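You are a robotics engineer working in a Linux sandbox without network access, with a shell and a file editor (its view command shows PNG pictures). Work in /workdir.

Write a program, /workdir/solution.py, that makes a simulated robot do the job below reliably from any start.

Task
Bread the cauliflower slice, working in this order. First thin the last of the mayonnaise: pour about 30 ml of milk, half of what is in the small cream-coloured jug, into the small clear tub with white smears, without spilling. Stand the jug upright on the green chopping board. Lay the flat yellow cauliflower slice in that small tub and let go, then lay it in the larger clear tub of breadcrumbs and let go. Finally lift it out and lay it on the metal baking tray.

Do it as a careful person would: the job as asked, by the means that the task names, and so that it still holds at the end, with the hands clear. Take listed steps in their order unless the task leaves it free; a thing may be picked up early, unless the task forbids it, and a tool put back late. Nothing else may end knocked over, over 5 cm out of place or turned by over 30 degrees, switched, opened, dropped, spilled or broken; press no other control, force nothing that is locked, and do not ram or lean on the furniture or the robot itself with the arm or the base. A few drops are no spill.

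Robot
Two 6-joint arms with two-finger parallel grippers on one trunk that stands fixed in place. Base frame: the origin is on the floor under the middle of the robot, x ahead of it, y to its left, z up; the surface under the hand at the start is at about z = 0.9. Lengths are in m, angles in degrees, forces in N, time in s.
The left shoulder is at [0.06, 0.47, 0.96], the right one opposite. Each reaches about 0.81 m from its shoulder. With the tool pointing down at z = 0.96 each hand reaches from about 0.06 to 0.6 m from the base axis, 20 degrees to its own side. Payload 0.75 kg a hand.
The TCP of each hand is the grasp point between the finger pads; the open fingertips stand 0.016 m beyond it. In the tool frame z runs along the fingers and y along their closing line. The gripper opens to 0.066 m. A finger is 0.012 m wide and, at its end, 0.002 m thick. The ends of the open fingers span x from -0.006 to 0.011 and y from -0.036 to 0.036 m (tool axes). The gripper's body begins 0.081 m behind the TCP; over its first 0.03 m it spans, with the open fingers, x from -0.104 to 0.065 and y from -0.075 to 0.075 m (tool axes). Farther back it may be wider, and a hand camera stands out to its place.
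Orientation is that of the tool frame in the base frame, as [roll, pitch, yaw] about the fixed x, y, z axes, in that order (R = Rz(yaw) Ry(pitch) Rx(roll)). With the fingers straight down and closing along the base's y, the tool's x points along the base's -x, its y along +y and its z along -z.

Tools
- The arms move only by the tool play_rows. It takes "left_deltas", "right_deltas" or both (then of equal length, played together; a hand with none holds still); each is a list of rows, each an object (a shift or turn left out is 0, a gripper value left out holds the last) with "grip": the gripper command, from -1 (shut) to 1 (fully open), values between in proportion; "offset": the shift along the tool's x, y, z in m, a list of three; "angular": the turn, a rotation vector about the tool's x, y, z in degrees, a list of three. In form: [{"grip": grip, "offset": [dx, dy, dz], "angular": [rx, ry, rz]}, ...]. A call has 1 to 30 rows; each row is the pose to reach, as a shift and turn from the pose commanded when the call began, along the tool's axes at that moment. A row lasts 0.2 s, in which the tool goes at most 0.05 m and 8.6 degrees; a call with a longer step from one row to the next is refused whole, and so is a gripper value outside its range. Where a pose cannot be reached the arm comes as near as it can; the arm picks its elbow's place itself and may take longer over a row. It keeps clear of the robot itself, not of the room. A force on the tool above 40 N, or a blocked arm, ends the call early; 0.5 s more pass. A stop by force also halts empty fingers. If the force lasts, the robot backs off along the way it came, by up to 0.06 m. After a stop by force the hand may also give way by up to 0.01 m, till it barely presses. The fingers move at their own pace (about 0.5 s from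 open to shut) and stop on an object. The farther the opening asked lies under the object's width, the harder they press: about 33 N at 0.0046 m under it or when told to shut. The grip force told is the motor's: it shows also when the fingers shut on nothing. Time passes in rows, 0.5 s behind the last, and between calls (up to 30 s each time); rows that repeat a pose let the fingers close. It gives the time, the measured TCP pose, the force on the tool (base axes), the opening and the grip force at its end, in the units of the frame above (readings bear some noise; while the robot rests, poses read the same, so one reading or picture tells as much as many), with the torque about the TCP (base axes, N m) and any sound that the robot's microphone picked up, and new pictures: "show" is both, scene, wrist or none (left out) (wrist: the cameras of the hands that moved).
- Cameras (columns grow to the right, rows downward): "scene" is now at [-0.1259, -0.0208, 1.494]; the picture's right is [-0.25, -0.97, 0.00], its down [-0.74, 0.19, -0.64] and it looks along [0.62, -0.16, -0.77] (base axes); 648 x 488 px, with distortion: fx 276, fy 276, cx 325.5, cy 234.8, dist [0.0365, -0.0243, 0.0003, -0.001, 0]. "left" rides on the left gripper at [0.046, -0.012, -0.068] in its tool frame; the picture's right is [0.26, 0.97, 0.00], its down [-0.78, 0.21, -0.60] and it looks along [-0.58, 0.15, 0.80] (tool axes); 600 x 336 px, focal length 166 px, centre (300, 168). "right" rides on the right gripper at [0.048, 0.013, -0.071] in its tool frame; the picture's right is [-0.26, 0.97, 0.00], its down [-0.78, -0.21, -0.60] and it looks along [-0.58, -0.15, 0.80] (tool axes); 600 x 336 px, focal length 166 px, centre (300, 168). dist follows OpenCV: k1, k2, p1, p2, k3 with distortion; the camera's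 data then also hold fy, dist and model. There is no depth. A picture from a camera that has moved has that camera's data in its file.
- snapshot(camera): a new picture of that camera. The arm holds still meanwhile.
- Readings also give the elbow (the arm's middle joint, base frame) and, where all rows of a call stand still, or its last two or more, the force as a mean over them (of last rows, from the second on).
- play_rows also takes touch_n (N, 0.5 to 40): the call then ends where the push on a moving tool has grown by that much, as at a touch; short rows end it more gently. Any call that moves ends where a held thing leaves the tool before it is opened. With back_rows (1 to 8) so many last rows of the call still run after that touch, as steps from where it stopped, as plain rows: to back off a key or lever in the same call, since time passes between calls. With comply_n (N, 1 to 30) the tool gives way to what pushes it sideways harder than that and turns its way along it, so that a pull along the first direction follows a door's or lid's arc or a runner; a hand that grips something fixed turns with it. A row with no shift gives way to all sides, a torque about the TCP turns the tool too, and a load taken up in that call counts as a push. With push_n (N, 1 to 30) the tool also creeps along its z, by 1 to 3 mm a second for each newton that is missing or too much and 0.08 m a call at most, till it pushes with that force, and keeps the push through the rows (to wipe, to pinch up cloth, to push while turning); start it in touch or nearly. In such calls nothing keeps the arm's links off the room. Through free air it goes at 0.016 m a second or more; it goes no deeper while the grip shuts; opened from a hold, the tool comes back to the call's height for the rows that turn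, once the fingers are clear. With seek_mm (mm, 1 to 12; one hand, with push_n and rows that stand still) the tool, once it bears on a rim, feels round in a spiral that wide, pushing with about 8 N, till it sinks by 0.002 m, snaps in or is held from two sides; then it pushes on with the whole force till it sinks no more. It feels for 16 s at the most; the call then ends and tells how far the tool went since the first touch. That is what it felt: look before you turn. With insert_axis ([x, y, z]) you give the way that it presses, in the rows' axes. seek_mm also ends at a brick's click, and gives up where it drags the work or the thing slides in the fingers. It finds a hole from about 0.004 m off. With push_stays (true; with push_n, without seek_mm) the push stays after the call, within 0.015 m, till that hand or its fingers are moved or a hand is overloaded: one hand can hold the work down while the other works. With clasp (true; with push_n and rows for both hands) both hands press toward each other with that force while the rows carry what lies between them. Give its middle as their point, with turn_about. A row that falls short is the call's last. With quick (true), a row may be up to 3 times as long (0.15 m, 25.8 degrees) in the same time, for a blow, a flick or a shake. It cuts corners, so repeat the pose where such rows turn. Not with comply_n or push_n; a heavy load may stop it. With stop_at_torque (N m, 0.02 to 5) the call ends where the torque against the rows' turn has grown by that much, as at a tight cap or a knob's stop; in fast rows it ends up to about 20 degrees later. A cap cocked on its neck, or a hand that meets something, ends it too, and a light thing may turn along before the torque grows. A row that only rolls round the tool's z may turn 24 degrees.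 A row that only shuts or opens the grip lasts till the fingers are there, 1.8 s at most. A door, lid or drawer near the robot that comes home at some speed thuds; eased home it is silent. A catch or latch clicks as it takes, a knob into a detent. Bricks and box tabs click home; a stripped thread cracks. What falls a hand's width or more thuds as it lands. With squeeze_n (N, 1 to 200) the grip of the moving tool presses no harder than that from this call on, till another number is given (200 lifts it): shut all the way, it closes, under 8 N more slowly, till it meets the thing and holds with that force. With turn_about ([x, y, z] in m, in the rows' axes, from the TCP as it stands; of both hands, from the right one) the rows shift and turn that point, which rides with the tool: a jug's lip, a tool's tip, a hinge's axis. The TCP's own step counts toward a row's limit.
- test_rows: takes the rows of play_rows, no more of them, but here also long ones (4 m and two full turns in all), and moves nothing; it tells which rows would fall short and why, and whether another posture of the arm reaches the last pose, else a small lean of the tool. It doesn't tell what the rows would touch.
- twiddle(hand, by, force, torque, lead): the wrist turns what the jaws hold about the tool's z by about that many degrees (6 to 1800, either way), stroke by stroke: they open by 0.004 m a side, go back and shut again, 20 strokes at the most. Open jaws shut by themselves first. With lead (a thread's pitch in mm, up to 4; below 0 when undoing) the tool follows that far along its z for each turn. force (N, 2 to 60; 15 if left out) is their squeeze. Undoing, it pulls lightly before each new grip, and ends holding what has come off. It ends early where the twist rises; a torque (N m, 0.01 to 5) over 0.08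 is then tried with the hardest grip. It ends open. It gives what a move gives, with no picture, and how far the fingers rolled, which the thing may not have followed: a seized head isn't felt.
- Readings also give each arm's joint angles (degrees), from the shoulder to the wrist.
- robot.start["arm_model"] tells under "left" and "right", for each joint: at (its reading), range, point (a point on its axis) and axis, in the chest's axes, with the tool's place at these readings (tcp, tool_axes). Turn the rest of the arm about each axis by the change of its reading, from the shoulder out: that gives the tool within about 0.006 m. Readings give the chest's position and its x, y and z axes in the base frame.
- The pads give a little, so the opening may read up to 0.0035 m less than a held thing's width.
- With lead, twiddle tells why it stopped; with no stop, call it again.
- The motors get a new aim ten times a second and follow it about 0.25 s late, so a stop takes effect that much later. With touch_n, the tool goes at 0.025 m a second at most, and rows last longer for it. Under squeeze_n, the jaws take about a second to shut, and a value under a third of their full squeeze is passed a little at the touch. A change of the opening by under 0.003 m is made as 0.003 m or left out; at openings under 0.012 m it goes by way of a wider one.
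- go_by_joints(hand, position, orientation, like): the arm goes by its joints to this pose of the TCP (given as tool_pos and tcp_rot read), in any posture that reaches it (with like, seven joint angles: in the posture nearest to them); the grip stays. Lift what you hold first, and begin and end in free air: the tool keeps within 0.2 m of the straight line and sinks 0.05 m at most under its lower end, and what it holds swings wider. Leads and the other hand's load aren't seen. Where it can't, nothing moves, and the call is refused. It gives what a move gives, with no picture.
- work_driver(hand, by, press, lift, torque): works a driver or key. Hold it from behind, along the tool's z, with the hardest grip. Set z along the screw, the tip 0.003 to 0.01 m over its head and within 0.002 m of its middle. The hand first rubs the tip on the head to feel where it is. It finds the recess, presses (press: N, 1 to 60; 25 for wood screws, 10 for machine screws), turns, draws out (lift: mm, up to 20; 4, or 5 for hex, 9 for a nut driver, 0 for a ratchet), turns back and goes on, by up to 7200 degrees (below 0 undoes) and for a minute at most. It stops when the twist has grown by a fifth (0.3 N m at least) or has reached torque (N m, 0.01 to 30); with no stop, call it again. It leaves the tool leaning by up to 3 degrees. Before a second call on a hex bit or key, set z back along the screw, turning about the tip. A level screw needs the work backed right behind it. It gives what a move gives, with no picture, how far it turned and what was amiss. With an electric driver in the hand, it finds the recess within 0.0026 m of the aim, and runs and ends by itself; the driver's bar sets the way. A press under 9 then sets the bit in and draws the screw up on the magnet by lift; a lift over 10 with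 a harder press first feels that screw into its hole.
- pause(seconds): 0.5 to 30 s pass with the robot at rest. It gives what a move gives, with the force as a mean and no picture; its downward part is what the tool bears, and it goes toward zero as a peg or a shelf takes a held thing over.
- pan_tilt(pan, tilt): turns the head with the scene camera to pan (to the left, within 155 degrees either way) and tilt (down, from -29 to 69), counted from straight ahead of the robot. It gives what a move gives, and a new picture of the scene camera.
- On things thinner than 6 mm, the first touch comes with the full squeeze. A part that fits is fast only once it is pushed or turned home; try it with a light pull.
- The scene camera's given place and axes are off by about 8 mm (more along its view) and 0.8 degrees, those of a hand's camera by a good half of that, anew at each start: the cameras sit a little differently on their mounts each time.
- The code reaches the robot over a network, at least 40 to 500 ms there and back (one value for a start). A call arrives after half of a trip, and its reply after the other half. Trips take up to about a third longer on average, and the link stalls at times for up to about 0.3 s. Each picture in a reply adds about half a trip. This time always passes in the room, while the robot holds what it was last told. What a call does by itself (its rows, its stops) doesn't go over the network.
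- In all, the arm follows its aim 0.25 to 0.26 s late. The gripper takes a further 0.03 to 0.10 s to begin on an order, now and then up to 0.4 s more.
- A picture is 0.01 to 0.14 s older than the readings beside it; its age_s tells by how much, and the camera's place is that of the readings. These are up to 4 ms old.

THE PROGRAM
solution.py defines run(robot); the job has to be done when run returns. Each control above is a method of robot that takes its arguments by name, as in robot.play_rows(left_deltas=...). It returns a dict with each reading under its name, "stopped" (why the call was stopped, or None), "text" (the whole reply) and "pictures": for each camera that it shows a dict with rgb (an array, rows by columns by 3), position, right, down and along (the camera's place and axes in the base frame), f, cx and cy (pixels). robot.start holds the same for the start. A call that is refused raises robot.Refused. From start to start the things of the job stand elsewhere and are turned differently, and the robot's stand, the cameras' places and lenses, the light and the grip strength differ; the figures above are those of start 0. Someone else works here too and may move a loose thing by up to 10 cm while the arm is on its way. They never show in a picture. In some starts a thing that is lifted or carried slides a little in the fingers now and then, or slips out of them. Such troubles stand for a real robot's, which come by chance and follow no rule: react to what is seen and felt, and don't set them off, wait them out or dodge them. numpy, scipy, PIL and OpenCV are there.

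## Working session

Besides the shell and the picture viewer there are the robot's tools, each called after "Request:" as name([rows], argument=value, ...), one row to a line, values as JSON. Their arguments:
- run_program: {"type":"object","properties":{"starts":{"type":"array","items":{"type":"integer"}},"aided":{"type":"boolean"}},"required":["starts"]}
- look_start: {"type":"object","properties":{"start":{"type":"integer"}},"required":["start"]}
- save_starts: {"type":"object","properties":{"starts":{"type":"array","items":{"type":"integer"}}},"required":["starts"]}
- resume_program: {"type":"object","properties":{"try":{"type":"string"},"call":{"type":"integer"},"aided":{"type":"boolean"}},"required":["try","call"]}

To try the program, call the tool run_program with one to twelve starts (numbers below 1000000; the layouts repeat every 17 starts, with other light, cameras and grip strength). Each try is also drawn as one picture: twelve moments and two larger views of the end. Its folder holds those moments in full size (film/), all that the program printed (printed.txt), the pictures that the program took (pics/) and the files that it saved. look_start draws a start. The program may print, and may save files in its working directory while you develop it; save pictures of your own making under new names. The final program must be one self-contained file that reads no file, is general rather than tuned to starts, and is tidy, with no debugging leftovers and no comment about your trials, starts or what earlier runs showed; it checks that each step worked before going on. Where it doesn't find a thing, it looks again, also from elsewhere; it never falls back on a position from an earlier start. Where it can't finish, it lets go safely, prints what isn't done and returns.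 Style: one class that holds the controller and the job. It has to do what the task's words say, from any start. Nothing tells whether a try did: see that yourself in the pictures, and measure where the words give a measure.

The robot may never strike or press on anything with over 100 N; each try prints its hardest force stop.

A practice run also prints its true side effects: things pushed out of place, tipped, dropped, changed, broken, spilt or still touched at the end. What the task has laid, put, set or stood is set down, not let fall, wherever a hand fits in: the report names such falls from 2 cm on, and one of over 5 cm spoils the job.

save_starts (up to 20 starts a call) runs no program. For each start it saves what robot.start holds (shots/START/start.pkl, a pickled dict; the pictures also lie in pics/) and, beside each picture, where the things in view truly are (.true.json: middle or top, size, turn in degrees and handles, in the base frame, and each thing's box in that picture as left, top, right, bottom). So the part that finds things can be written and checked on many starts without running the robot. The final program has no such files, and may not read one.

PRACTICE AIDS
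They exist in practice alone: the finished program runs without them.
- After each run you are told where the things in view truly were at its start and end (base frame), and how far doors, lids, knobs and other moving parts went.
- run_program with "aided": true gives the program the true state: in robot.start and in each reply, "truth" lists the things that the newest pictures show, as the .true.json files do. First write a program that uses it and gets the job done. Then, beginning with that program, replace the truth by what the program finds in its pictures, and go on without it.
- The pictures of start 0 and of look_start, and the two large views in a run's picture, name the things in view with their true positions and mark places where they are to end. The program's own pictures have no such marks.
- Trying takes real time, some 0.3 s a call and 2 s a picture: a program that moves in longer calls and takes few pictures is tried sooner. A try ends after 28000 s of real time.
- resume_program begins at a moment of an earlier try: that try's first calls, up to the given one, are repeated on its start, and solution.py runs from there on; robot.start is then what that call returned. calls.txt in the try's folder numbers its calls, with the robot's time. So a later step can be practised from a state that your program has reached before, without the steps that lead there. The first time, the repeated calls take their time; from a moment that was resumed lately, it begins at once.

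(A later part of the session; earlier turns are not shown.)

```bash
        steps = np.arange(-0.015, 0.0151, 0.001)
        shifts = np.stack(np.meshgrid(steps, steps, steps), -1).reshape(-1, 1, 3)
        pixels = project(self.mount, points - shifts)
        contrast = sample(image, pixels - 2 * across) - sample(image, pixels + 2 * across)
        pixels = pixels[np.minimum(contrast, 0.5).mean(1).argmax()]
        edges, fall = find_edges(np.exp(image), pixels, across, 2.5)
        good = fall > 15
        if good.mean() > 0.6:
            self.fingers.append((points[good], edges[good], across[good]))

    def calibrate(self, views):
        """Find the errors of the arm and the cameras that make all their pictures agree."""
        spread = np.r_[[2.5] * 6, 0.003, 0.003, 0.002, [0.002] * 3, [0.004] * 3, [0.008] * 3,
                       [0.008] * 3, [0.014] * 3]

        def misfit(x):
            scene, mount = nudged(self.map, x[18:]), nudged(self.mount, x[12:18])
            parts = [x / spread]
            for view in views:
                gap = (on_level(self.hand_camera(view, x[:18]), view.pairs[0], COUNTER)
                       - on_level(scene, view.pairs[1], COUNTER))
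                parts.append(gap[:, :2].ravel() / 0.0015)
            for points, edges, across in self.fingers:
                parts.append(((project(mount, points) - edges) * across).sum(1) / 0.6)
            return np.concatenate(parts)

        result = least_squares(misfit, np.r_[self.error, self.scene_error], x_scale=spread,
                               loss="soft_l1", max_nfev=12)
        self.error, self.scene_error = result.x[:18], result.x[18:]
        self.note("calib", len(views), len(views[-1].pairs[0]), len(self.fingers), np.round(result.x[:6], 1), np.round(result.x[6:15] * 1000, 1), np.round(result.x[18:21] * 1000, 1), np.round(np.sqrt(np.mean(result.fun ** 2)), 2))

    def survey(self):
        """Clear the head's view, map the counter and calibrate the arm against that map."""
        self.now = self.robot.go_by_joints(hand="left", position=[0.29, 0.6, 1.18], orientation=[180, 0, -150])
        self.swing(PARKED)
        self.now = self.robot.pan_tilt(pan=-9, tilt=47)
        self.map = camera(self.now["pictures"]["scene"])
        rgb, seen, _ = plan_view(self.map, (0.22, -0.6), (0.52, 0.5), COUNTER, 0.003)
        self.map.grey = np.median(blur(rgb, 2)[seen], axis=0)
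        for q in LOOKOUTS:
            self.swing(q)
            self.look(learn=True)
            if len(self.views) >= 3:
                return
        raise RuntimeError("the cameras' pictures of the counter don't match")

    def see(self, name, cams, area=WORK, **options):
        """The place (x, y, yaw) of a thing in these pictures, or None."""
        finder, least = FINDERS[name]
        place, score = finder(cams, area, **options)
        self.note("see", name, place.round(3), round(float(score), 2))
        if score < least:
            return None
        self.places[name] = place
        return place

    def find(self, name):
        """Where a thing is now. If need be, the arm swings aside and the hand's camera looks too."""
        place = self.see(name, [self.scene()])
        for waist in (-30, 10, 40, 65):
            if place is None:
                self.rise()
                self.swing(np.r_[waist, self.joints()[1:]])
                cams = [self.scene(), self.look()]
                place = self.see(name, cams)
                place = self.see(name, cams[::-1]) if place is None else place
        if place is None:
            raise RuntimeError(f"the {name} is nowhere to be seen")
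        return place
E
python - <<'E'
s=open('/workdir/p0.py').read()
s=s.replace('''def forward(arm, q):''','''def read_arm(start, hand):
    """An arm's joints and tool in the base frame."""
    model, chest = start["arm_model"][hand], np.array(start["chest axes"]).T
    origin = np.array(start["chest position"])
    return Record(zero=np.array(model["at"])[JOINTS], limits=np.array(model["range"])[JOINTS],
                  axes=unit(np.array(model["axis"])[JOINTS] @ chest.T),
                  points=np.array(model["point"])[JOINTS] @ chest.T + origin,
                  tcp=chest @ model["tcp"] + origin,
                  frame=Rotation.from_matrix(chest @ np.array(model["tool_axes"]).T).as_matrix())


def forward(arm, q):''')
s=s.replace('''                  dist=np.array(picture.get("dist", np.zeros(5)), float))''','''                  dist=np.array(picture.get("dist", np.zeros(5)), float),
                  free=np.ones(np.shape(picture["rgb"])[:2], np.float32))''')
s=s.replace('''JOINTS = [0, 1, 3, 4, 5, 6]
''','''JOINTS = [0, 1, 3, 4, 5, 6]
LEAST_OPENING = {"jug": 0.004, "slice": 0.035}
PARKED = np.array([-30, -20, 90, 0, 108, 0.0])
LOOKOUTS = np.array([[9, -4, 87, 2, 106, 9], [40, 6, 76, 0, 97, -30], [57, 22, 55, -4, 99, 46],
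                     [48, 4, 75, 12, 92, -50], [25, 0, 85, 0, 100, 60], [70, 15, 65, 0, 100, 0.0]])
''')
open('/workdir/p0.py','w').write(s)
E
cat > p2.py <<'E'

    # ------------------------------------------------------------ the jug

    @staticmethod
    def handle_grip(jug):
        """Tool pose with one finger through the handle's loop and the bar between the pads."""
        p, R = standing(jug)
        roll = turn([0, np.radians(-12), 0])
        frame = R @ roll @ tool_axes(92 - np.clip(jug[2] - 3, 0, 25), 25)
        return p + R @ ([0.047, 0, 0.0575] + roll @ [0.022, 0, 0]) + 0.003 * frame[:, 2], frame

    def take_jug(self):
        """Find the jug from nearer and nearer, take it by its handle and lift it."""
        self.grip(OPEN)
        jug = self.find("jug")
        self.bend_wrist(-1)
        self.rise()
        self.swing(self.solve(np.r_[jug[:2] + [-0.03, -0.13], COUNTER + 0.2], tool_axes(80, 60), SIDEWAYS))
        cams = [self.look(learn=True), self.scene()]
        jug = self.see("jug", cams[::-1], around(jug, 0.18))
        if jug is None:
            raise RuntimeError("the jug is not where it was")
        jug = np.r_[jug[:2], wrap(jug[2]), 0]
        self.grip(0.032)
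        for back, spread in ((0.11, [0.008, 0.008, 5, 0.003]), (0.075, [0.005, 0.005, 2, 0.003])):
            p, R = self.handle_grip(jug)
            self.move((p - back * R[:, 2] + 0.6 * (back - 0.075) * UP, R), step=0.012)
            jug, fit = fit_jug([self.look(learn=back > 0.1)], standing, jug, np.array(spread))
            self.note("jug", jug.round(4), round(fit, 2))
            if fit < 0.58:
                raise RuntimeError("the jug is not where it was")
        p, R = self.handle_grip(jug)
        self.move((p - 0.04 * R[:, 2], R), step=0.008, within=0.0015)
        self.move((p, R), step=0.006, within=0.0015)
        self.grip(0, rows=4, squeeze_n=200)
        self.note("grip", self.now["right_opening"])
        if not LEAST_OPENING["jug"] < self.now["right_opening"] < 0.018:
            raise RuntimeError("the fingers missed the jug's handle")
        self.take("jug", *standing(jug))
        self.move((p + 0.07 * UP, R), step=0.008)
        self.measure_held_jug(sag=4)

    def measure_held_jug(self, sag=0.0, spread=1.0):
        """Find how the jug lies in the fingers."""
        p, R = self.held_pose()
        bar = np.array([0.071, 0, 0.063])

        def pose_of(x):
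            frame = R @ turn(np.radians(x[3:]))
            return p + R @ (bar + x[:3]) - frame @ bar, frame

        cams = [self.look(), self.scene()]
        for wider in (1, 2, 4):
            x, fit = fit_jug(cams, pose_of, np.array([0, 0, 0, 0, -sag, 0]),
                             wider * spread * np.array([0.004, 0.004, 0.004, 5, 10, 6]), (16, 8, 4, 3))
            self.note("held", np.round(x[:3] * 1000, 1), np.round(x[3:], 1), round(fit, 2))
            if fit > 0.58:
                self.take("jug", *pose_of(x))
                return cams[1]
        raise RuntimeError("it is unclear how the jug lies in the fingers")

    def pouring(self, tub, tilt, lift=0.0):
        """Tool pose with the jug tilted, its lip over the tub and its body just above the rim."""
        R = yawed(POUR_YAW) @ turn([0, -np.radians(tilt), 0])
        lowest = (np.c_[-JUG_RADII, 0 * JUG_RADII, JUG_HEIGHTS] @ R[2]).min()
        p = np.r_[tub[:2], 0] + yawed(POUR_YAW) @ [0.012, 0, 0] - R @ JUG_LIP
        return self.holding(np.r_[p[:2], SMALL_TUB.z + 0.018 + lift - lowest], R)

    def jug_tilt(self):
        """How far the held jug leans toward its spout."""
        R = self.held_pose()[1]
        return np.degrees(np.arctan2(R[2, 0], R[2, 2]))

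    def tilt_jug(self, tub, tilt, **options):
        now = self.jug_tilt()
        tilts = np.linspace(now, tilt, int(abs(tilt - now) / 15) + 2)[1:]
        self.move(*[self.pouring(tub, t) for t in tilts], **options)

    def check_tub(self, tub, scene):
        """The small tub's place, which has to be under the jug's lip still."""
        place, score = see_rim([scene], around(tub, 0.11))
        self.note("tub", ((place - tub)[:2] * 1000).round(), round(float(score), 2))
        if np.linalg.norm(place[:2] - tub[:2]) > 0.015:
            self.tilt_jug(tub, 0, angle=5)
            raise RuntimeError("the small tub is not where it was")

    def pour_milk(self):
        """Tilt the jug until milk shows in the tub, then on by as much as lets the dose out."""
        if self.holds != "jug":
            self.take_jug()
        tub = self.find("small tub")
        self.move(self.pouring(tub, 0, 0.015), step=0.012, angle=3)
        self.tilt_jug(tub, 50, step=0.01, angle=3, within=0.004)
        scene = self.measure_held_jug(spread=0.5)
        self.check_tub(tub, scene)
        self.tilt_jug(tub, 56, angle=1.5, within=0.004)
        tilt, floors = 56, [tub_floor(self.scene(), tub)]
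        while self.first_drop is None:
            tilt += 1.25
            if tilt > 90:
                raise RuntimeError("no milk comes out of the jug")
            self.move(self.pouring(tub, tilt), angle=0.4)
            scene = self.scene()
            self.check_tub(tub, scene)
            floors.append(tub_floor(scene, tub))
            self.note("floor", round(self.jug_tilt(), 1), round(floors[-1].mean() / floors[0].mean(), 3), round(float((floors[-1] > 1.5).mean()), 2))
            if floors[-1].mean() > 1.06 * np.median([floor.mean() for floor in floors[-5:-1]]):
                self.first_drop = self.jug_tilt() - 1.4
        fill = np.interp(self.first_drop, TILTS, KEPT)
        last = np.interp(fill - (0.75 * DOSE + 0.25 * fill / 2), KEPT[::-1], TILTS[::-1])
        self.note("first drop", round(self.first_drop, 1), "fill", round(fill), "last", round(last, 1))
        while self.jug_tilt() < last - 0.4 and tilt < last + 3:
            tilt += min(1.25, last - self.jug_tilt())
            self.move(self.pouring(tub, tilt), angle=0.4)
            scene = self.scene()
            self.check_tub(tub, scene)
            floors.append(tub_floor(scene, tub))
            self.note("floor", round(self.jug_tilt(), 1), round(floors[-1].mean() / floors[0].mean(), 3), round(float((floors[-1] > 1.5).mean()), 2))
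        self.now = self.robot.pause(seconds=3)
        self.note("end tilt", round(self.jug_tilt(), 1))
        self.tilt_jug(tub, 55, angle=3)
        self.now = self.robot.pause(seconds=1)
        self.tilt_jug(tub, 0, step=0.012, angle=3)
        if np.median(tub_floor(self.scene(), tub)) < 1.35:
            raise RuntimeError("the milk doesn't cover the tub's floor")

    def jug_stand(self, board):
        """The place on the board that is best for the arm, well inside and away from the slice."""
        options, q = [], self.joints()
        for u in np.linspace(-0.11, 0.11, 12):
            for v in np.linspace(-0.06, 0.06, 7):
                xy = board[:2] + yawed(board[2])[:2, :2] @ [u, v]
                room = min(-outside(BOARD, board, xy), 0.07)
                apart = min(np.linalg.norm(xy - self.places["slice"][:2]), 0.21)
                for turned in (12, 24, 36):
                    place = np.r_[xy, heading(xy - self.shoulder[:2]) + turned - 92]
                    if np.linalg.norm(xy - self.shoulder[:2]) < 0.82:
                        low = self.solve(*self.holding(*standing(place, BOARD.z + 0.03)), q)
                        if low is not None:
                            options.append((room + 0.6 * apart + 0.002 * min(low[2], 50) - 0.0001 * turned, place))
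        for _, place in sorted(options, key=lambda option: -option[0]):
            p, R = self.holding(*standing(place, BOARD.z))
            above = self.holding(*standing(np.r_[place[:2] + 0.03 * unit(self.shoulder[:2] - place[:2]), place[2]],
                                           BOARD.z + 0.06))
            if self.trace([above, (p + 0.03 * UP, R), (p, R), (p - 0.07 * R[:, 2], R)]) is not None:
                return place, above
        raise RuntimeError("the board is out of the arm's reach")

    def stand_jug(self):
        if self.holds != "jug":
            self.take_jug()
        scene = self.scene()
        self.see("slice", [scene])
        board = self.see("board", [scene])
        board = self.find("board") if board is None else board
        if "slice" not in self.places:
            self.find("slice")
        place, above = self.jug_stand(board)
        self.note("stand", place.round(3), round(-outside(BOARD, board, place), 3))
        self.move(above, step=0.015, angle=3)
        scene = self.measure_held_jug(spread=0.5)
        board = self.see("board", [scene], around(board, 0.3))
        if board is None or outside(BOARD, board, place) > -0.032:
            raise RuntimeError("the board is not where it was")
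        self.set_jug_down(place, BOARD.z)
        self.rise()
        self.swing(np.r_[self.joints()[0] - 40, self.joints()[1:]])
        scene = self.scene()
        jug, fit = fit_jug([scene], lambda x: standing(x, BOARD.z), place, np.array([0.01, 0.01, 10]))
        board = self.see("board", [scene])
        self.note("stood", jug.round(3), round(fit, 2))
        if fit < 0.65 or board is None or outside(BOARD, board, jug) > -0.027:
            raise RuntimeError("the jug doesn't stand on the board")

    def set_jug_down(self, place, z):
        """Lower the jug till it stands, open and draw the finger out of the handle."""
        p, R = self.holding(*standing(place, z))
        self.move((p + 0.025 * UP, R), step=0.008, within=0.003)
        self.move((p - 0.005 * UP, R), step=0.004, free=False)
        self.note("jug down", ((self.pose()[0] - p) * 1000).round(1), self.joints().round())
        self.holds = None
        self.grip(0.032, rows=3)
        self.move((p - 0.02 * R[:, 2], R), (p - 0.075 * R[:, 2], R), step=0.006)
E
cat > p3.py <<'E'

    # ------------------------------------------------------------ the slice

    def floor_under(self, place):
        """Height of what a thing at this place lies on."""
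        for name, shape, height in (("small tub", SMALL_TUB, 0.004), ("crumb tub", CRUMB_TUB, 0.004),
                                    ("tray", TRAY, 0.004), ("board", BOARD, 0.007)):
            if name in self.places and outside(shape, self.places[name], place) < 0:
                return COUNTER + height
        return COUNTER

    def over_slice(self, place, floor, leans):
        """Tool poses to look at the slice, to come down on it and to pinch its middle."""
        radial = unit(np.r_[place[:2] - self.shoulder[:2], 0])
        azimuth = heading(radial) + wrap(place[2] - heading(radial), 180)
        for least_bend in (35, 24, 16):
            for lean in leans:
                for aslant in (0, 3, 6):
                    R = turn(np.radians(aslant) * np.cross(radial, UP)) @ tool_axes(azimuth, 90 - lean)
                    p = np.r_[place[:2], floor + 0.008] - R @ PINCH
                    poses = [(p + 0.085 * UP - 0.03 * radial, R), (p + 0.03 * UP, R), (p, R)]
                    q = self.solve(*poses[0], np.r_[heading(radial), DOWNWARD, heading(radial) - azimuth])
                    path = None if q is None else self.trace(poses, q)
                    if path is not None and path[:, 2].min() > least_bend:
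                        return q, poses
        raise RuntimeError("the slice is out of the arm's reach")

    def take_slice(self, leans):
        """Look at the slice from above, pinch it gently across its middle and lift it."""
        self.grip(OPEN)
        self.bend_wrist(1)
        place = self.find("slice")
        floor = self.floor_under(place)
        for _ in range(3):
            q, (view, above, pinch) = self.over_slice(place, floor, leans)
            if np.linalg.norm(self.pose()[0] - view[0]) > 0.08 or self.trace([view]) is None:
                self.rise()
                self.swing(self.solve(view[0] + 0.05 * UP - 0.05 * unit((view[0] - self.shoulder) * [1, 1, 0]), view[1], q))
            self.move(view)
            before, place = place, self.see("slice", [self.look(learn=len(self.views) < 8)], around(place, 0.12), z=floor + 0.014)
            if place is None:
                raise RuntimeError("the slice is not where it was")
            if np.linalg.norm(place[:2] - before[:2]) < 0.02 and abs(wrap(place[2] - before[2], 180)) < 20:
                break
        _, (view, above, pinch) = self.over_slice(place, floor, leans)
        if self.trace([above]) is None or np.linalg.norm(turn_vector(above[1] @ self.pose()[1].T)) > 1:
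            self.move(view)
        self.move(above, step=0.012, within=0.002)
        self.move(pinch, step=0.005, free=False)
        off = self.pose()[0] - pinch[0]
        self.note("pinch", (off * 1000).round(1), self.joints().round())
        if off[2] > 0.007:
            raise RuntimeError("a finger came down on the slice")
        self.grip(0, rows=8, squeeze_n=5.5)
        self.note("grip", self.now["right_opening"], self.now["right_grip_force"])
        self.take("slice", np.r_[place[:2], floor], yawed(heading(-pinch[1][:, 0])))
        self.check_hold()
        self.move(above, step=0.005)
        self.move(view, step=0.012)

    def slice_goal(self, name):
        """Where the slice is to lie: along a diagonal of a tub, or on the near part of the tray."""
        place = self.places[name]
        radial = heading(place[:2] - self.shoulder[:2])
        if name == "tray":
            axes = yawed(place[2])[:2, :2]
            room = np.subtract(TRAY.size, 0.1)
            xy = place[:2] + axes @ np.clip((self.shoulder[:2] - place[:2]) @ axes, -room, room)
            return np.r_[xy, heading(xy - self.shoulder[:2])]
        return np.r_[place[:2], radial + wrap(place[2] + 45 - radial, 90)]

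    def lay_slice(self, name):
        """Carry the slice over its goal, look again, lower it till it lies and let go."""
        if self.see(name, [self.scene()]) is None and name not in self.places:
            self.find(name)
        for _ in range(3):
            goal = self.slice_goal(name)
            p, R = self.holding(*standing(goal, COUNTER + 0.004))
            radial = unit((p - self.shoulder) * [1, 1, 0])
            self.carry(p + 0.075 * UP - 0.02 * radial, R)
            cams = [self.scene(), self.look()]
            self.measure_held_slice(cams[1])
            if self.see(name, cams, around(self.places[name], 0.36 if name == "tray" else 0.24)) is None:
                self.find(name)
            elif np.linalg.norm(self.slice_goal(name)[:2] - goal[:2]) < 0.02:
                break
        else:
            raise RuntimeError(f"the {name} doesn't stay in its place")
        self.set_slice_down(self.slice_goal(name), COUNTER + 0.004)

    def carry(self, p, R):
        """Take the held slice to this pose on a level above the tubs."""
        at, frame = self.pose()
        self.move((np.r_[at[:2], max(at[2], p[2])], frame), (p, R), step=0.02, angle=5)

    def measure_held_slice(self, cam):
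        p, R = self.held_pose()
        place, score = see_slice([cam], around(p, 0.09), p[2] + 0.014)
        self.note("held slice", ((place[:2] - p[:2]) @ R[:2, :2] * 1000).round(1), round(wrap(place[2] - heading(R[:, 0]), 180), 1), round(float(score), 2))
        if score > 0.45:
            self.take("slice", np.r_[place[:2], p[2]], yawed(wrap(place[2] - heading(R[:, 0]), 180)) @ R)

    def set_slice_down(self, place, z):
        p, R = self.holding(*standing(place, z))
        self.move((p + 0.045 * UP, R), step=0.012, within=0.002)
        self.move((p - 0.003 * UP, R), step=0.005, free=False)
        off = self.pose()[0] - p
        self.note("lay", (off * 1000).round(1), self.joints().round())
        if off[2] > 0.014:
            raise RuntimeError("the slice doesn't come down")
        self.holds = None
        self.grip(OPEN, rows=3)
        self.move((p + 0.03 * UP, R), step=0.005)
        self.move((p + 0.085 * UP - 0.03 * unit((p - self.shoulder) * [1, 1, 0]), R), step=0.012)

    def put_slice(self, name, shape):
        """Lay the slice in a tub or on the tray, and see that it lies there."""
        if self.holds != "slice":
            self.take_slice((20, 25) if name == "tray" else (0, 5, 10, 15, 20, 25, 30))
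        self.lay_slice(name)
        laid = self.slice_goal(name)
        cams = [self.scene(), self.look()]
        place = self.see("slice", cams[::-1], around(laid, 0.12), z=COUNTER + 0.018)
        self.see(name, cams, around(self.places[name], 0.36 if name == "tray" else 0.24))
        if place is None or outside(shape, self.places[name], place) > -0.05:
            raise RuntimeError(f"the slice doesn't lie where it should at the {name}")

    # ------------------------------------------------------------ the job

    def recover(self):
        """After a mishap: free an empty hand from what it is near, and lift it."""
        if self.holds is None and self.pose()[0][2] < COUNTER + 0.1:
            self.grip(OPEN if self.joints()[4] > 0 else 0.032, rows=3)
            p, R = self.pose()
            self.move((p - 0.06 * R[:, 2], R), step=0.008)
        self.rise()

    def let_go(self):
        """Put what is held back where it was taken from, and take the arm away."""
        if self.holds:
            place = self.places[self.holds]
            z = self.floor_under(place)
            p, R = self.holding(*standing(place, z))
            self.move((p + 0.07 * UP, R), step=0.012, angle=3)
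            (self.set_jug_down if self.holds == "jug" else self.set_slice_down)(place, z)
        self.bend_wrist(1)
        self.rise()
        self.swing(PARKED)

    def attempt(self, step, tries):
        """Do a step, again after each mishap. Gives the last mishap, or None once it has worked."""
        mishap = None
        for _ in range(tries):
            try:
                if mishap:
                    with suppress(RuntimeError):
                        self.recover()
                return step()
            except (RuntimeError, self.robot.Refused) as trouble:
                mishap = trouble
                self.note("MISHAP", trouble)
        return mishap

    def work(self):
        steps = {"look over the counter": self.survey,
                 "pour the milk into the small tub": self.pour_milk,
                 "stand the jug on the board": self.stand_jug,
                 "lay the slice in the small tub": lambda: self.put_slice("small tub", SMALL_TUB),
                 "lay the slice in the breadcrumbs": lambda: self.put_slice("crumb tub", CRUMB_TUB),
                 "lay the slice on the tray": lambda: self.put_slice("tray", TRAY)}
        for number, step in enumerate(steps.values()):
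            self.note("==== STEP", number)
            mishap = self.attempt(step, 5)
            if mishap:
                print(f"Not done, as {mishap}:", "; ".join(list(steps)[number:]))
                break
        mishap = self.attempt(self.let_go, 2)
        if mishap:
            print(f"The hand is not clear, as {mishap}")


def run(robot):
    Cook(robot).work()
E
python - <<'E'
s=open('/workdir/p0.py').read()
s=s.replace('from types import','from contextlib import suppress\nfrom types import')
s=s.replace('''

# ---------------------------------------------------------------- geometry''','''SIDEWAYS = np.array([20, 10, 75, -140, -70, 115.0])
DOWNWARD = np.array([20, 70, 0, 90.0])
PINCH = np.array([0.0025, 0, 0.01])
POUR_YAW = -15
DOSE = 30
TILTS = np.array([50, 55, 60, 64, 66, 68, 70, 72, 74, 76, 78, 80, 82, 84, 86, 90, 100])
KEPT = np.array([150, 127, 104, 85, 76, 67, 59, 52, 45.5, 39.4, 33.5, 28, 23, 18, 14, 8, 0])


# ---------------------------------------------------------------- geometry''',1)
open('/workdir/p0.py','w').write(s)
s=open('/workdir/p0b.py').read()
s=s.replace('''

FINDERS =''','''

def tub_floor(cam, tub):
    """Lightness of the spots on the small tub's floor."""
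    plan = tones(cam, around(tub, 0.05), COUNTER + 0.004, 0.002)
    return plan.light[np.linalg.norm(plan.grid[..., :2] - tub[:2], axis=-1) < 0.045]


FINDERS =''')
open('/workdir/p0b.py','w').write(s)
E
cat > dev.py <<'E'


# ---- development only
import pickle, time
from PIL import Image
np.set_printoptions(suppress=True,linewidth=200)
LOG=open('log.txt','w')
def _note(self,*w):
    print(round(self.now['clock'],1),*w,file=LOG,flush=True)
    if w[0] in ('STOP','MISHAP','first drop'): print(round(self.now['clock'],1),*w)
    if w[0]=='==== STEP':
        pickle.dump({k:v for k,v in vars(self).items() if k!='robot'},open(f'state{w[1]}.pkl','wb')); print('   calls',CALLS[0],file=LOG)
Cook.note=_note
CALLS=[0]
class Spy:
    def __init__(s,r): s.r=r; s.start=r.start; s.Refused=r.Refused; s.last={}
    def __getattr__(s,n):
        def f(**k):
            CALLS[0]+=1; out=getattr(s.r,n)(**k)
            for t in out.get('truth') or []:
                if 'centre' in t and t['name'] in ('milk jug','mayonnaise tub','narrow cauliflower slice','crumb tub','chopping board','baking tray'):
                    v=(t['centre'],t['yaw'],t['tilt'],t['foot_top_z'])
                    if s.last.get(t['name'])!=v: print('      TRUE',t['name'],*v,file=LOG,flush=True); s.last[t['name']]=v
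            if out.get('sound') or 'sound' in out.get('text',''): print('      SOUND',[l for l in out['text'].split('\n') if 'sound' in l],file=LOG)
            return out
        return f
def restore(robot,path):
    c=Cook.__new__(Cook); vars(c).update(pickle.load(open(path,'rb'))); c.robot=Spy(robot); c.now={**c.now,**robot.start}; return c
def run(robot):
    Cook(Spy(robot)).work()
E
cat > mk.sh <<'E'
#!/bin/bash
# dev build: ./mk.sh [extra.py]
cat p0.py p0b.py p1.py p2.py p3.py dev.py "$@" > solution.py
E
python - <<'E'
s=open('/workdir/ld.py').read()
s=s.replace("exec(open('/workdir/p1.py').read()+open('/workdir/p2.py').read())","exec(open('/workdir/p1.py').read()+open('/workdir/p2.py').read()+open('/workdir/p3.py').read()); Cook.note=lambda s,*w:None")
open('/workdir/ld.py','w').write(s)
E
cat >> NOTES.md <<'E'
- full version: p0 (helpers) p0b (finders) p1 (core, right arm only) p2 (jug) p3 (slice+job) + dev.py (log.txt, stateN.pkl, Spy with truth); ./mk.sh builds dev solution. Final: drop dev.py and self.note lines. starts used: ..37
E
cat > t20.py <<'E'
from ld import *
import time
c=offline()
print(c.pose(PARKED)[0], [c.pose(q)[0].round(2) for q in LOOKOUTS])
for n in range(17):
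    L=layout(n); jug=np.r_[L['jug'][:2]-[.02,0],0,0]
    if 'board' not in L: L['board']=np.array([.488,.159,2])
    q=c.solve(np.r_[jug[:2] + [-0.03, -0.13], COUNTER + 0.2], tool_axes(80, 60), SIDEWAYS)
    p,R=c.handle_grip(jug); P=c.trace([(p-.11*R[:,2]+.021*UP,R),(p-.075*R[:,2],R),(p,R)],q)
    out=f'{n} look {q.round()} grip {P[-1].round()}'
    q=P[-1]; c.joints=lambda: q
    J,RJ=standing(jug); RJ=RJ@turn([0,np.radians(-8),0]); c.take('jug',J+[0.008,0,-.009],RJ)
    P=c.trace([(p+.07*UP,R),c.pouring(L['tub'],0,.015)]+[c.pouring(L['tub'],t) for t in (15,30,45,60,75,90,60,30,0)],q); q=P[-1]
    out+=f' pour {P.min(0).round()} {P.max(0).round()}'
    c.places={'slice':L['slice']}; t=time.time()
    place,above=c.jug_stand(L['board']); P=c.trace([above,c.holding(*standing(place,.907))],q)
    print(out,'stand',place.round(2),'margin %.3f'%-outside(BOARD,L['board'],place),'apart %.2f'%np.linalg.norm(place[:2]-L['slice'][:2]),P[-1].round(),round(time.time()-t,1))
    q,poses=c.over_slice(L['slice'],.9,(0,5,10,15,20,25,30)); print('      slice',q.round(),c.solve(*poses[2],q).round(),poses[2][1][:,2].round(2))
E
python t20.py
```

```text
[ 0.2699045  -0.59131068  1.16530852] [array([ 0.36, -0.42,  1.1 ]), array([ 0.36, -0.22,  1.09]), array([ 0.33, -0.08,  1.08]), array([ 0.3 , -0.14,  1.12]), array([ 0.37, -0.33,  1.09]), array([ 0.21, -0.07,  1.09])]
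0 look [  27.   17.   65. -156.  -80.  127.] grip [  27.   48.   55. -111.  -57.   77.] pour [  13.    4.   47. -117.  -61.  -68.] [ 27.  47. 125. -35. -35.  88.] stand [  0.32   0.19 -11.49] margin 0.080 apart 0.20 [  58.   48.   54. -127.  -23.  116.] 6.9
      slice [62. 28. 62. -0. 91. -5.] [62. 36. 63. -0. 81. -5.] [ 0.  0. -1.]
1 look [  21.   12.   72. -154.  -81.  120.] grip [  22.   43.   64. -109.  -60.   70.] pour [   3.   -5.   58. -114.  -65.  -61.] [ 22.  42. 137. -48. -45.  81.] stand [  0.38   0.17 -16.54] margin 0.087 apart 0.23 [  53.   48.   53. -127.  -23.  116.] 5.2
      slice [51. 28. 61. -0. 91. -9.] [51. 37. 62. -0. 81. -9.] [ 0.  0. -1.]
2 look [  15.    9.   76. -153.  -82.  114.] grip [  17.   40.   71. -108.  -63.   65.] pour [  -0.   -0.   65. -113.  -69.  -57.] [ 17.  39. 131. -54. -49.  76.] stand [  0.38   0.16 -16.8 ] margin 0.080 apart 0.20 [  53.   47.   55. -125.  -23.  114.] 3.6
      slice [56. 28. 61. -0. 91. -8.] [56. 37. 63. -0. 81. -8.] [ 0.  0. -1.]
3 look [  27.   17.   65. -156.  -80.  127.] grip [  27.   48.   55. -111.  -57.   77.] pour [  16.  -15.   47. -117.  -61.  -82.] [ 39.  47. 146. -17. -30.  88.] stand [ 0.26  0.24 -5.5 ] margin 0.057 apart 0.23 [  65.   55.   41. -137.  -27.  127.] 3.5
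      slice [65. 28. 62.  0. 91. 67.] [65. 36. 63.  0. 81. 67.] [ 0. -0. -1.]
4 look [  27.   17.   65. -156.  -80.  127.] grip [  27.   48.   55. -111.  -57.   77.] pour [  13.    4.   47. -117.  -61.  -68.] [ 27.  47. 125. -35. -35.  88.] stand [  0.35   0.18 -13.72] margin 0.060 apart 0.18 [  56.   49.   52. -128.  -24.  117.] 4.0
      slice [ 58.  38.  44.  -0.  98. -88.] [ 58.  47.  44.  -0.  89. -88.] [-0.  0. -1.]
5 look [  13.   20.   61. -153.  -87.  115.] grip [  16.   51.   50. -113.  -68.   75.] pour [  -2.   -1.   40. -116.  -73.  -56.] [ 16.  50. 132. -56. -50.  86.] stand [  0.43   0.13 -21.84] margin 0.087 apart 0.26 [  48.   47.   56. -125.  -23.  114.] 4.3
      slice [ 52.  13.  83.  -0.  83. -20.] [ 52.  23.  86.  -0.  71. -20.] [ 0.  0. -1.]
6 look [   8.    7.   79. -151.  -85.  107.] grip [  12.   37.   76. -109.  -67.   61.] pour [  -4.  -13.   70. -112.  -71.  -56.] [ 12.  36. 145. -58. -53.  71.] stand [  0.4    0.07 -22.62] margin 0.087 apart 0.23 [ 45.  33.  82. -95. -20.  81.] 4.4
      slice [ 59.   5.  95.  -0.  80. -51.] [ 59.  15.  98.  -0.  67. -51.] [-0.  0. -1.]
7 look [  13.   20.   61. -153.  -87.  115.] grip [  16.   51.   50. -113.  -68.   75.] pour [  -4.   -8.   40. -116.  -73.  -56.] [ 16.  50. 141. -58. -52.  86.] stand [  0.34   0.2  -12.42] margin 0.057 apart 0.30 [  57.   53.   46. -134.  -26.  123.] 5.0
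      slice [ 51.  19.  76.  -0.  86. -15.] [ 51.  28.  78.  -0.  75. -15.] [ 0.  0. -1.]
8 look [  19.   23.   55. -154.  -86.  121.] grip [  20.   57.   39. -115.  -66.   81.] pour [   5.   13.   25. -119.  -72.  -55.] [ 20.  57. 113. -52. -42.  95.] stand [  0.38   0.16 -17.21] margin 0.057 apart 0.21 [  52.   46.   57. -123.  -22.  112.] 3.8
      slice [ 57.  23.  70.  -0.  88. -30.] [ 57.  31.  71.  -0.  77. -30.] [ 0.  0. -1.]
9 look [  15.    9.   76. -153.  -82.  114.] grip [  17.   40.   71. -108.  -63.   65.] pour [  -2.    0.   65. -113.  -70.  -56.] [ 17.  39. 131. -56. -50.  76.] stand [  0.42   0.12 -21.49] margin 0.087 apart 0.24 [  48.   43.   64. -116.  -21.  104.] 5.4
      slice [60. 12. 86.  0. 82. 85.] [60. 21. 89.  0. 70. 85.] [ 0. -0. -1.]
10 look [  21.   12.   72. -154.  -81.  120.] grip [  22.   43.   64. -109.  -60.   70.] pour [   7.  -17.   58. -114.  -64.  -69.] [ 24.  42. 149. -36. -39.  81.] stand [  0.4    0.16 -17.99] margin 0.080 apart 0.21 [  52.   50.   51. -130.  -24.  119.] 4.7
      slice [ 57.  27.  62.  -0.  91. -70.] [ 57.  36.  64.  -0.  80. -70.] [-0.  0. -1.]
11 look [  27.   17.   65. -156.  -80.  127.] grip [  27.   48.   55. -111.  -57.   77.] pour [  13.    4.   47. -117.  -61.  -68.] [ 27.  47. 125. -35. -35.  88.] stand [ 0.3   0.2  -9.73] margin 0.057 apart 0.25 [  60.   48.   54. -126.  -23.  115.] 3.7
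      slice [54. 31. 55.  0. 93. 45.] [54. 40. 57.  0. 84. 45.] [ 0.  0. -1.]
12 look [  15.    9.   76. -153.  -82.  114.] grip [  17.   40.   71. -108.  -63.   65.] pour [  -2.   -1.   65. -113.  -70.  -55.] [ 17.  39. 132. -57. -50.  76.] stand [  0.41   0.13 -20.51] margin 0.080 apart 0.26 [  49.   44.   62. -119.  -22.  107.] 4.1
      slice [ 51.  11.  86.  -0.  82. -38.] [ 51.  21.  89.  -0.  70. -38.] [ 0.  0. -1.]
13 look [  27.   17.   65. -156.  -80.  127.] grip [  27.   48.   55. -111.  -57.   77.] pour [  12.    1.   47. -117.  -61.  -68.] [ 27.  47. 129. -36. -36.  88.] stand [ 0.25  0.24 -5.13] margin 0.042 apart 0.29 [  65.   57.   38. -139.  -28.  130.] 2.8
      slice [ 55.  38.  44.  -0.  95. -20.] [ 55.  46.  45.  -0.  86. -20.] [ 0.03  0.04 -1.  ]
14 look [  27.   17.   65. -156.  -80.  127.] grip [  27.   48.   55. -111.  -57.   77.] pour [  13.    4.   47. -117.  -61.  -68.] [ 27.  47. 125. -35. -35.  88.] stand [  0.38   0.16 -17.18] margin 0.057 apart 0.19 [  52.   47.   56. -125.  -23.  114.] 4.2
      slice [61. 28. 60.  0. 91. 34.] [61. 37. 62.  0. 81. 34.] [ 0.  0. -1.]
15 look [  27.   17.   65. -156.  -80.  127.] grip [  27.   48.   55. -111.  -57.   77.] pour [  12.    4.   47. -117.  -61.  -67.] [ 27.  47. 126. -37. -36.  88.] stand [ 0.28  0.24 -7.55] margin 0.042 apart 0.22 [  63.   59.   34. -142.  -30.  132.] 2.3
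      slice [ 66.  31.  56.  -0.  93. -82.] [ 66.  40.  57.  -0.  83. -82.] [-0.  0. -1.]
16 look [  21.   12.   72. -154.  -81.  120.] grip [  22.   43.   64. -109.  -60.   70.] pour [   5.   -7.   58. -114.  -64.  -63.] [ 22.  42. 139. -45. -43.  81.] stand [  0.37   0.17 -15.99] margin 0.087 apart 0.23 [  54.   50.   51. -130.  -24.  119.] 4.0
      slice [ 52.  30.  58.  -0.  92. -54.] [ 52.  38.  59.  -0.  82. -54.] [-0.  0. -1.]
```

```bash
cd /workdir && ./mk.sh && python -c "import ast;ast.parse(open('solution.py').read())"
```

```text
(no output)
```

Request:
run_program(starts=[38], aided=true)

```text
start 38: the program ran to its end; ended at 290 s after 181 calls; force stops 0; side effects: none; picture: runs/018_start38/film.png
truly, at the start (base frame, m): milk jug middle [0.518, -0.04, 0.95], turned 0.0 degrees; mayonnaise tub middle [0.42, -0.17, 0.92], turned -90.0 degrees; chopping board top [0.401, 0.266, 0.907], turned 33.0 degrees; narrow cauliflower slice middle [0.356, 0.004, 0.908], turned 146.0 degrees; mayo tub top [0.42, -0.17, 0.904], turned -90.0 degrees; crumb tub top [0.343, -0.407, 0.904], turned 80.0 degrees; tray top [0.67, -0.25, 0.904], turned -90.0 degrees; crumb tub middle [0.343, -0.407, 0.926], turned 80.0 degrees; chopping board middle [0.401, 0.266, 0.903], turned 33.0 degrees; top right drawer unit drawer middle [0.459, -0.4, 0.781], slid to 0.0 (shut 0.0, open 0.475); baking tray middle [0.67, -0.25, 0.909], turned -90.0 degrees
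truly, at the end (base frame, m): milk jug middle [0.37, 0.206, 0.957], turned -18.0 degrees; mayonnaise tub middle [0.419, -0.174, 0.92], turned -92.0 degrees; chopping board top [0.401, 0.266, 0.907], turned 33.0 degrees; narrow cauliflower slice middle [0.636, -0.348, 0.912], turned 5.0 degrees; mayo tub top [0.419, -0.174, 0.904], turned -92.0 degrees; crumb tub top [0.342, -0.405, 0.904], turned 80.0 degrees; tray top [0.67, -0.249, 0.904], turned -90.0 degrees; crumb tub middle [0.342, -0.405, 0.926], turned 80.0 degrees; kitchen scale tare button middle [0.534, 0.855, 0.919], slid to -0.0 (shut 0.0, open 0.002); chopping board middle [0.401, 0.266, 0.903], turned 33.0 degrees
truly, parts that move: top right drawer unit drawer slides from 0 (shut) to 475 (open) mm: 0 at the start, 0 to 0 on the way, 0 at the end; kitchen scale tare button slides from 0 (shut) to 2 (open) mm: -0 at the start, -0 to -0 on the way, -0 at the end; right base cupboard door turns from 0 (shut) to 108 (open) degrees: 0 at the start, 0 to 0 on the way, 0 at the end; second right drawer unit drawer slides from 0 (shut) to 475 (open) mm: 0 at the start, 0 to 0 on the way, 0 at the end
106.0 first drop 70.9 fill 56 last 80.6
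```

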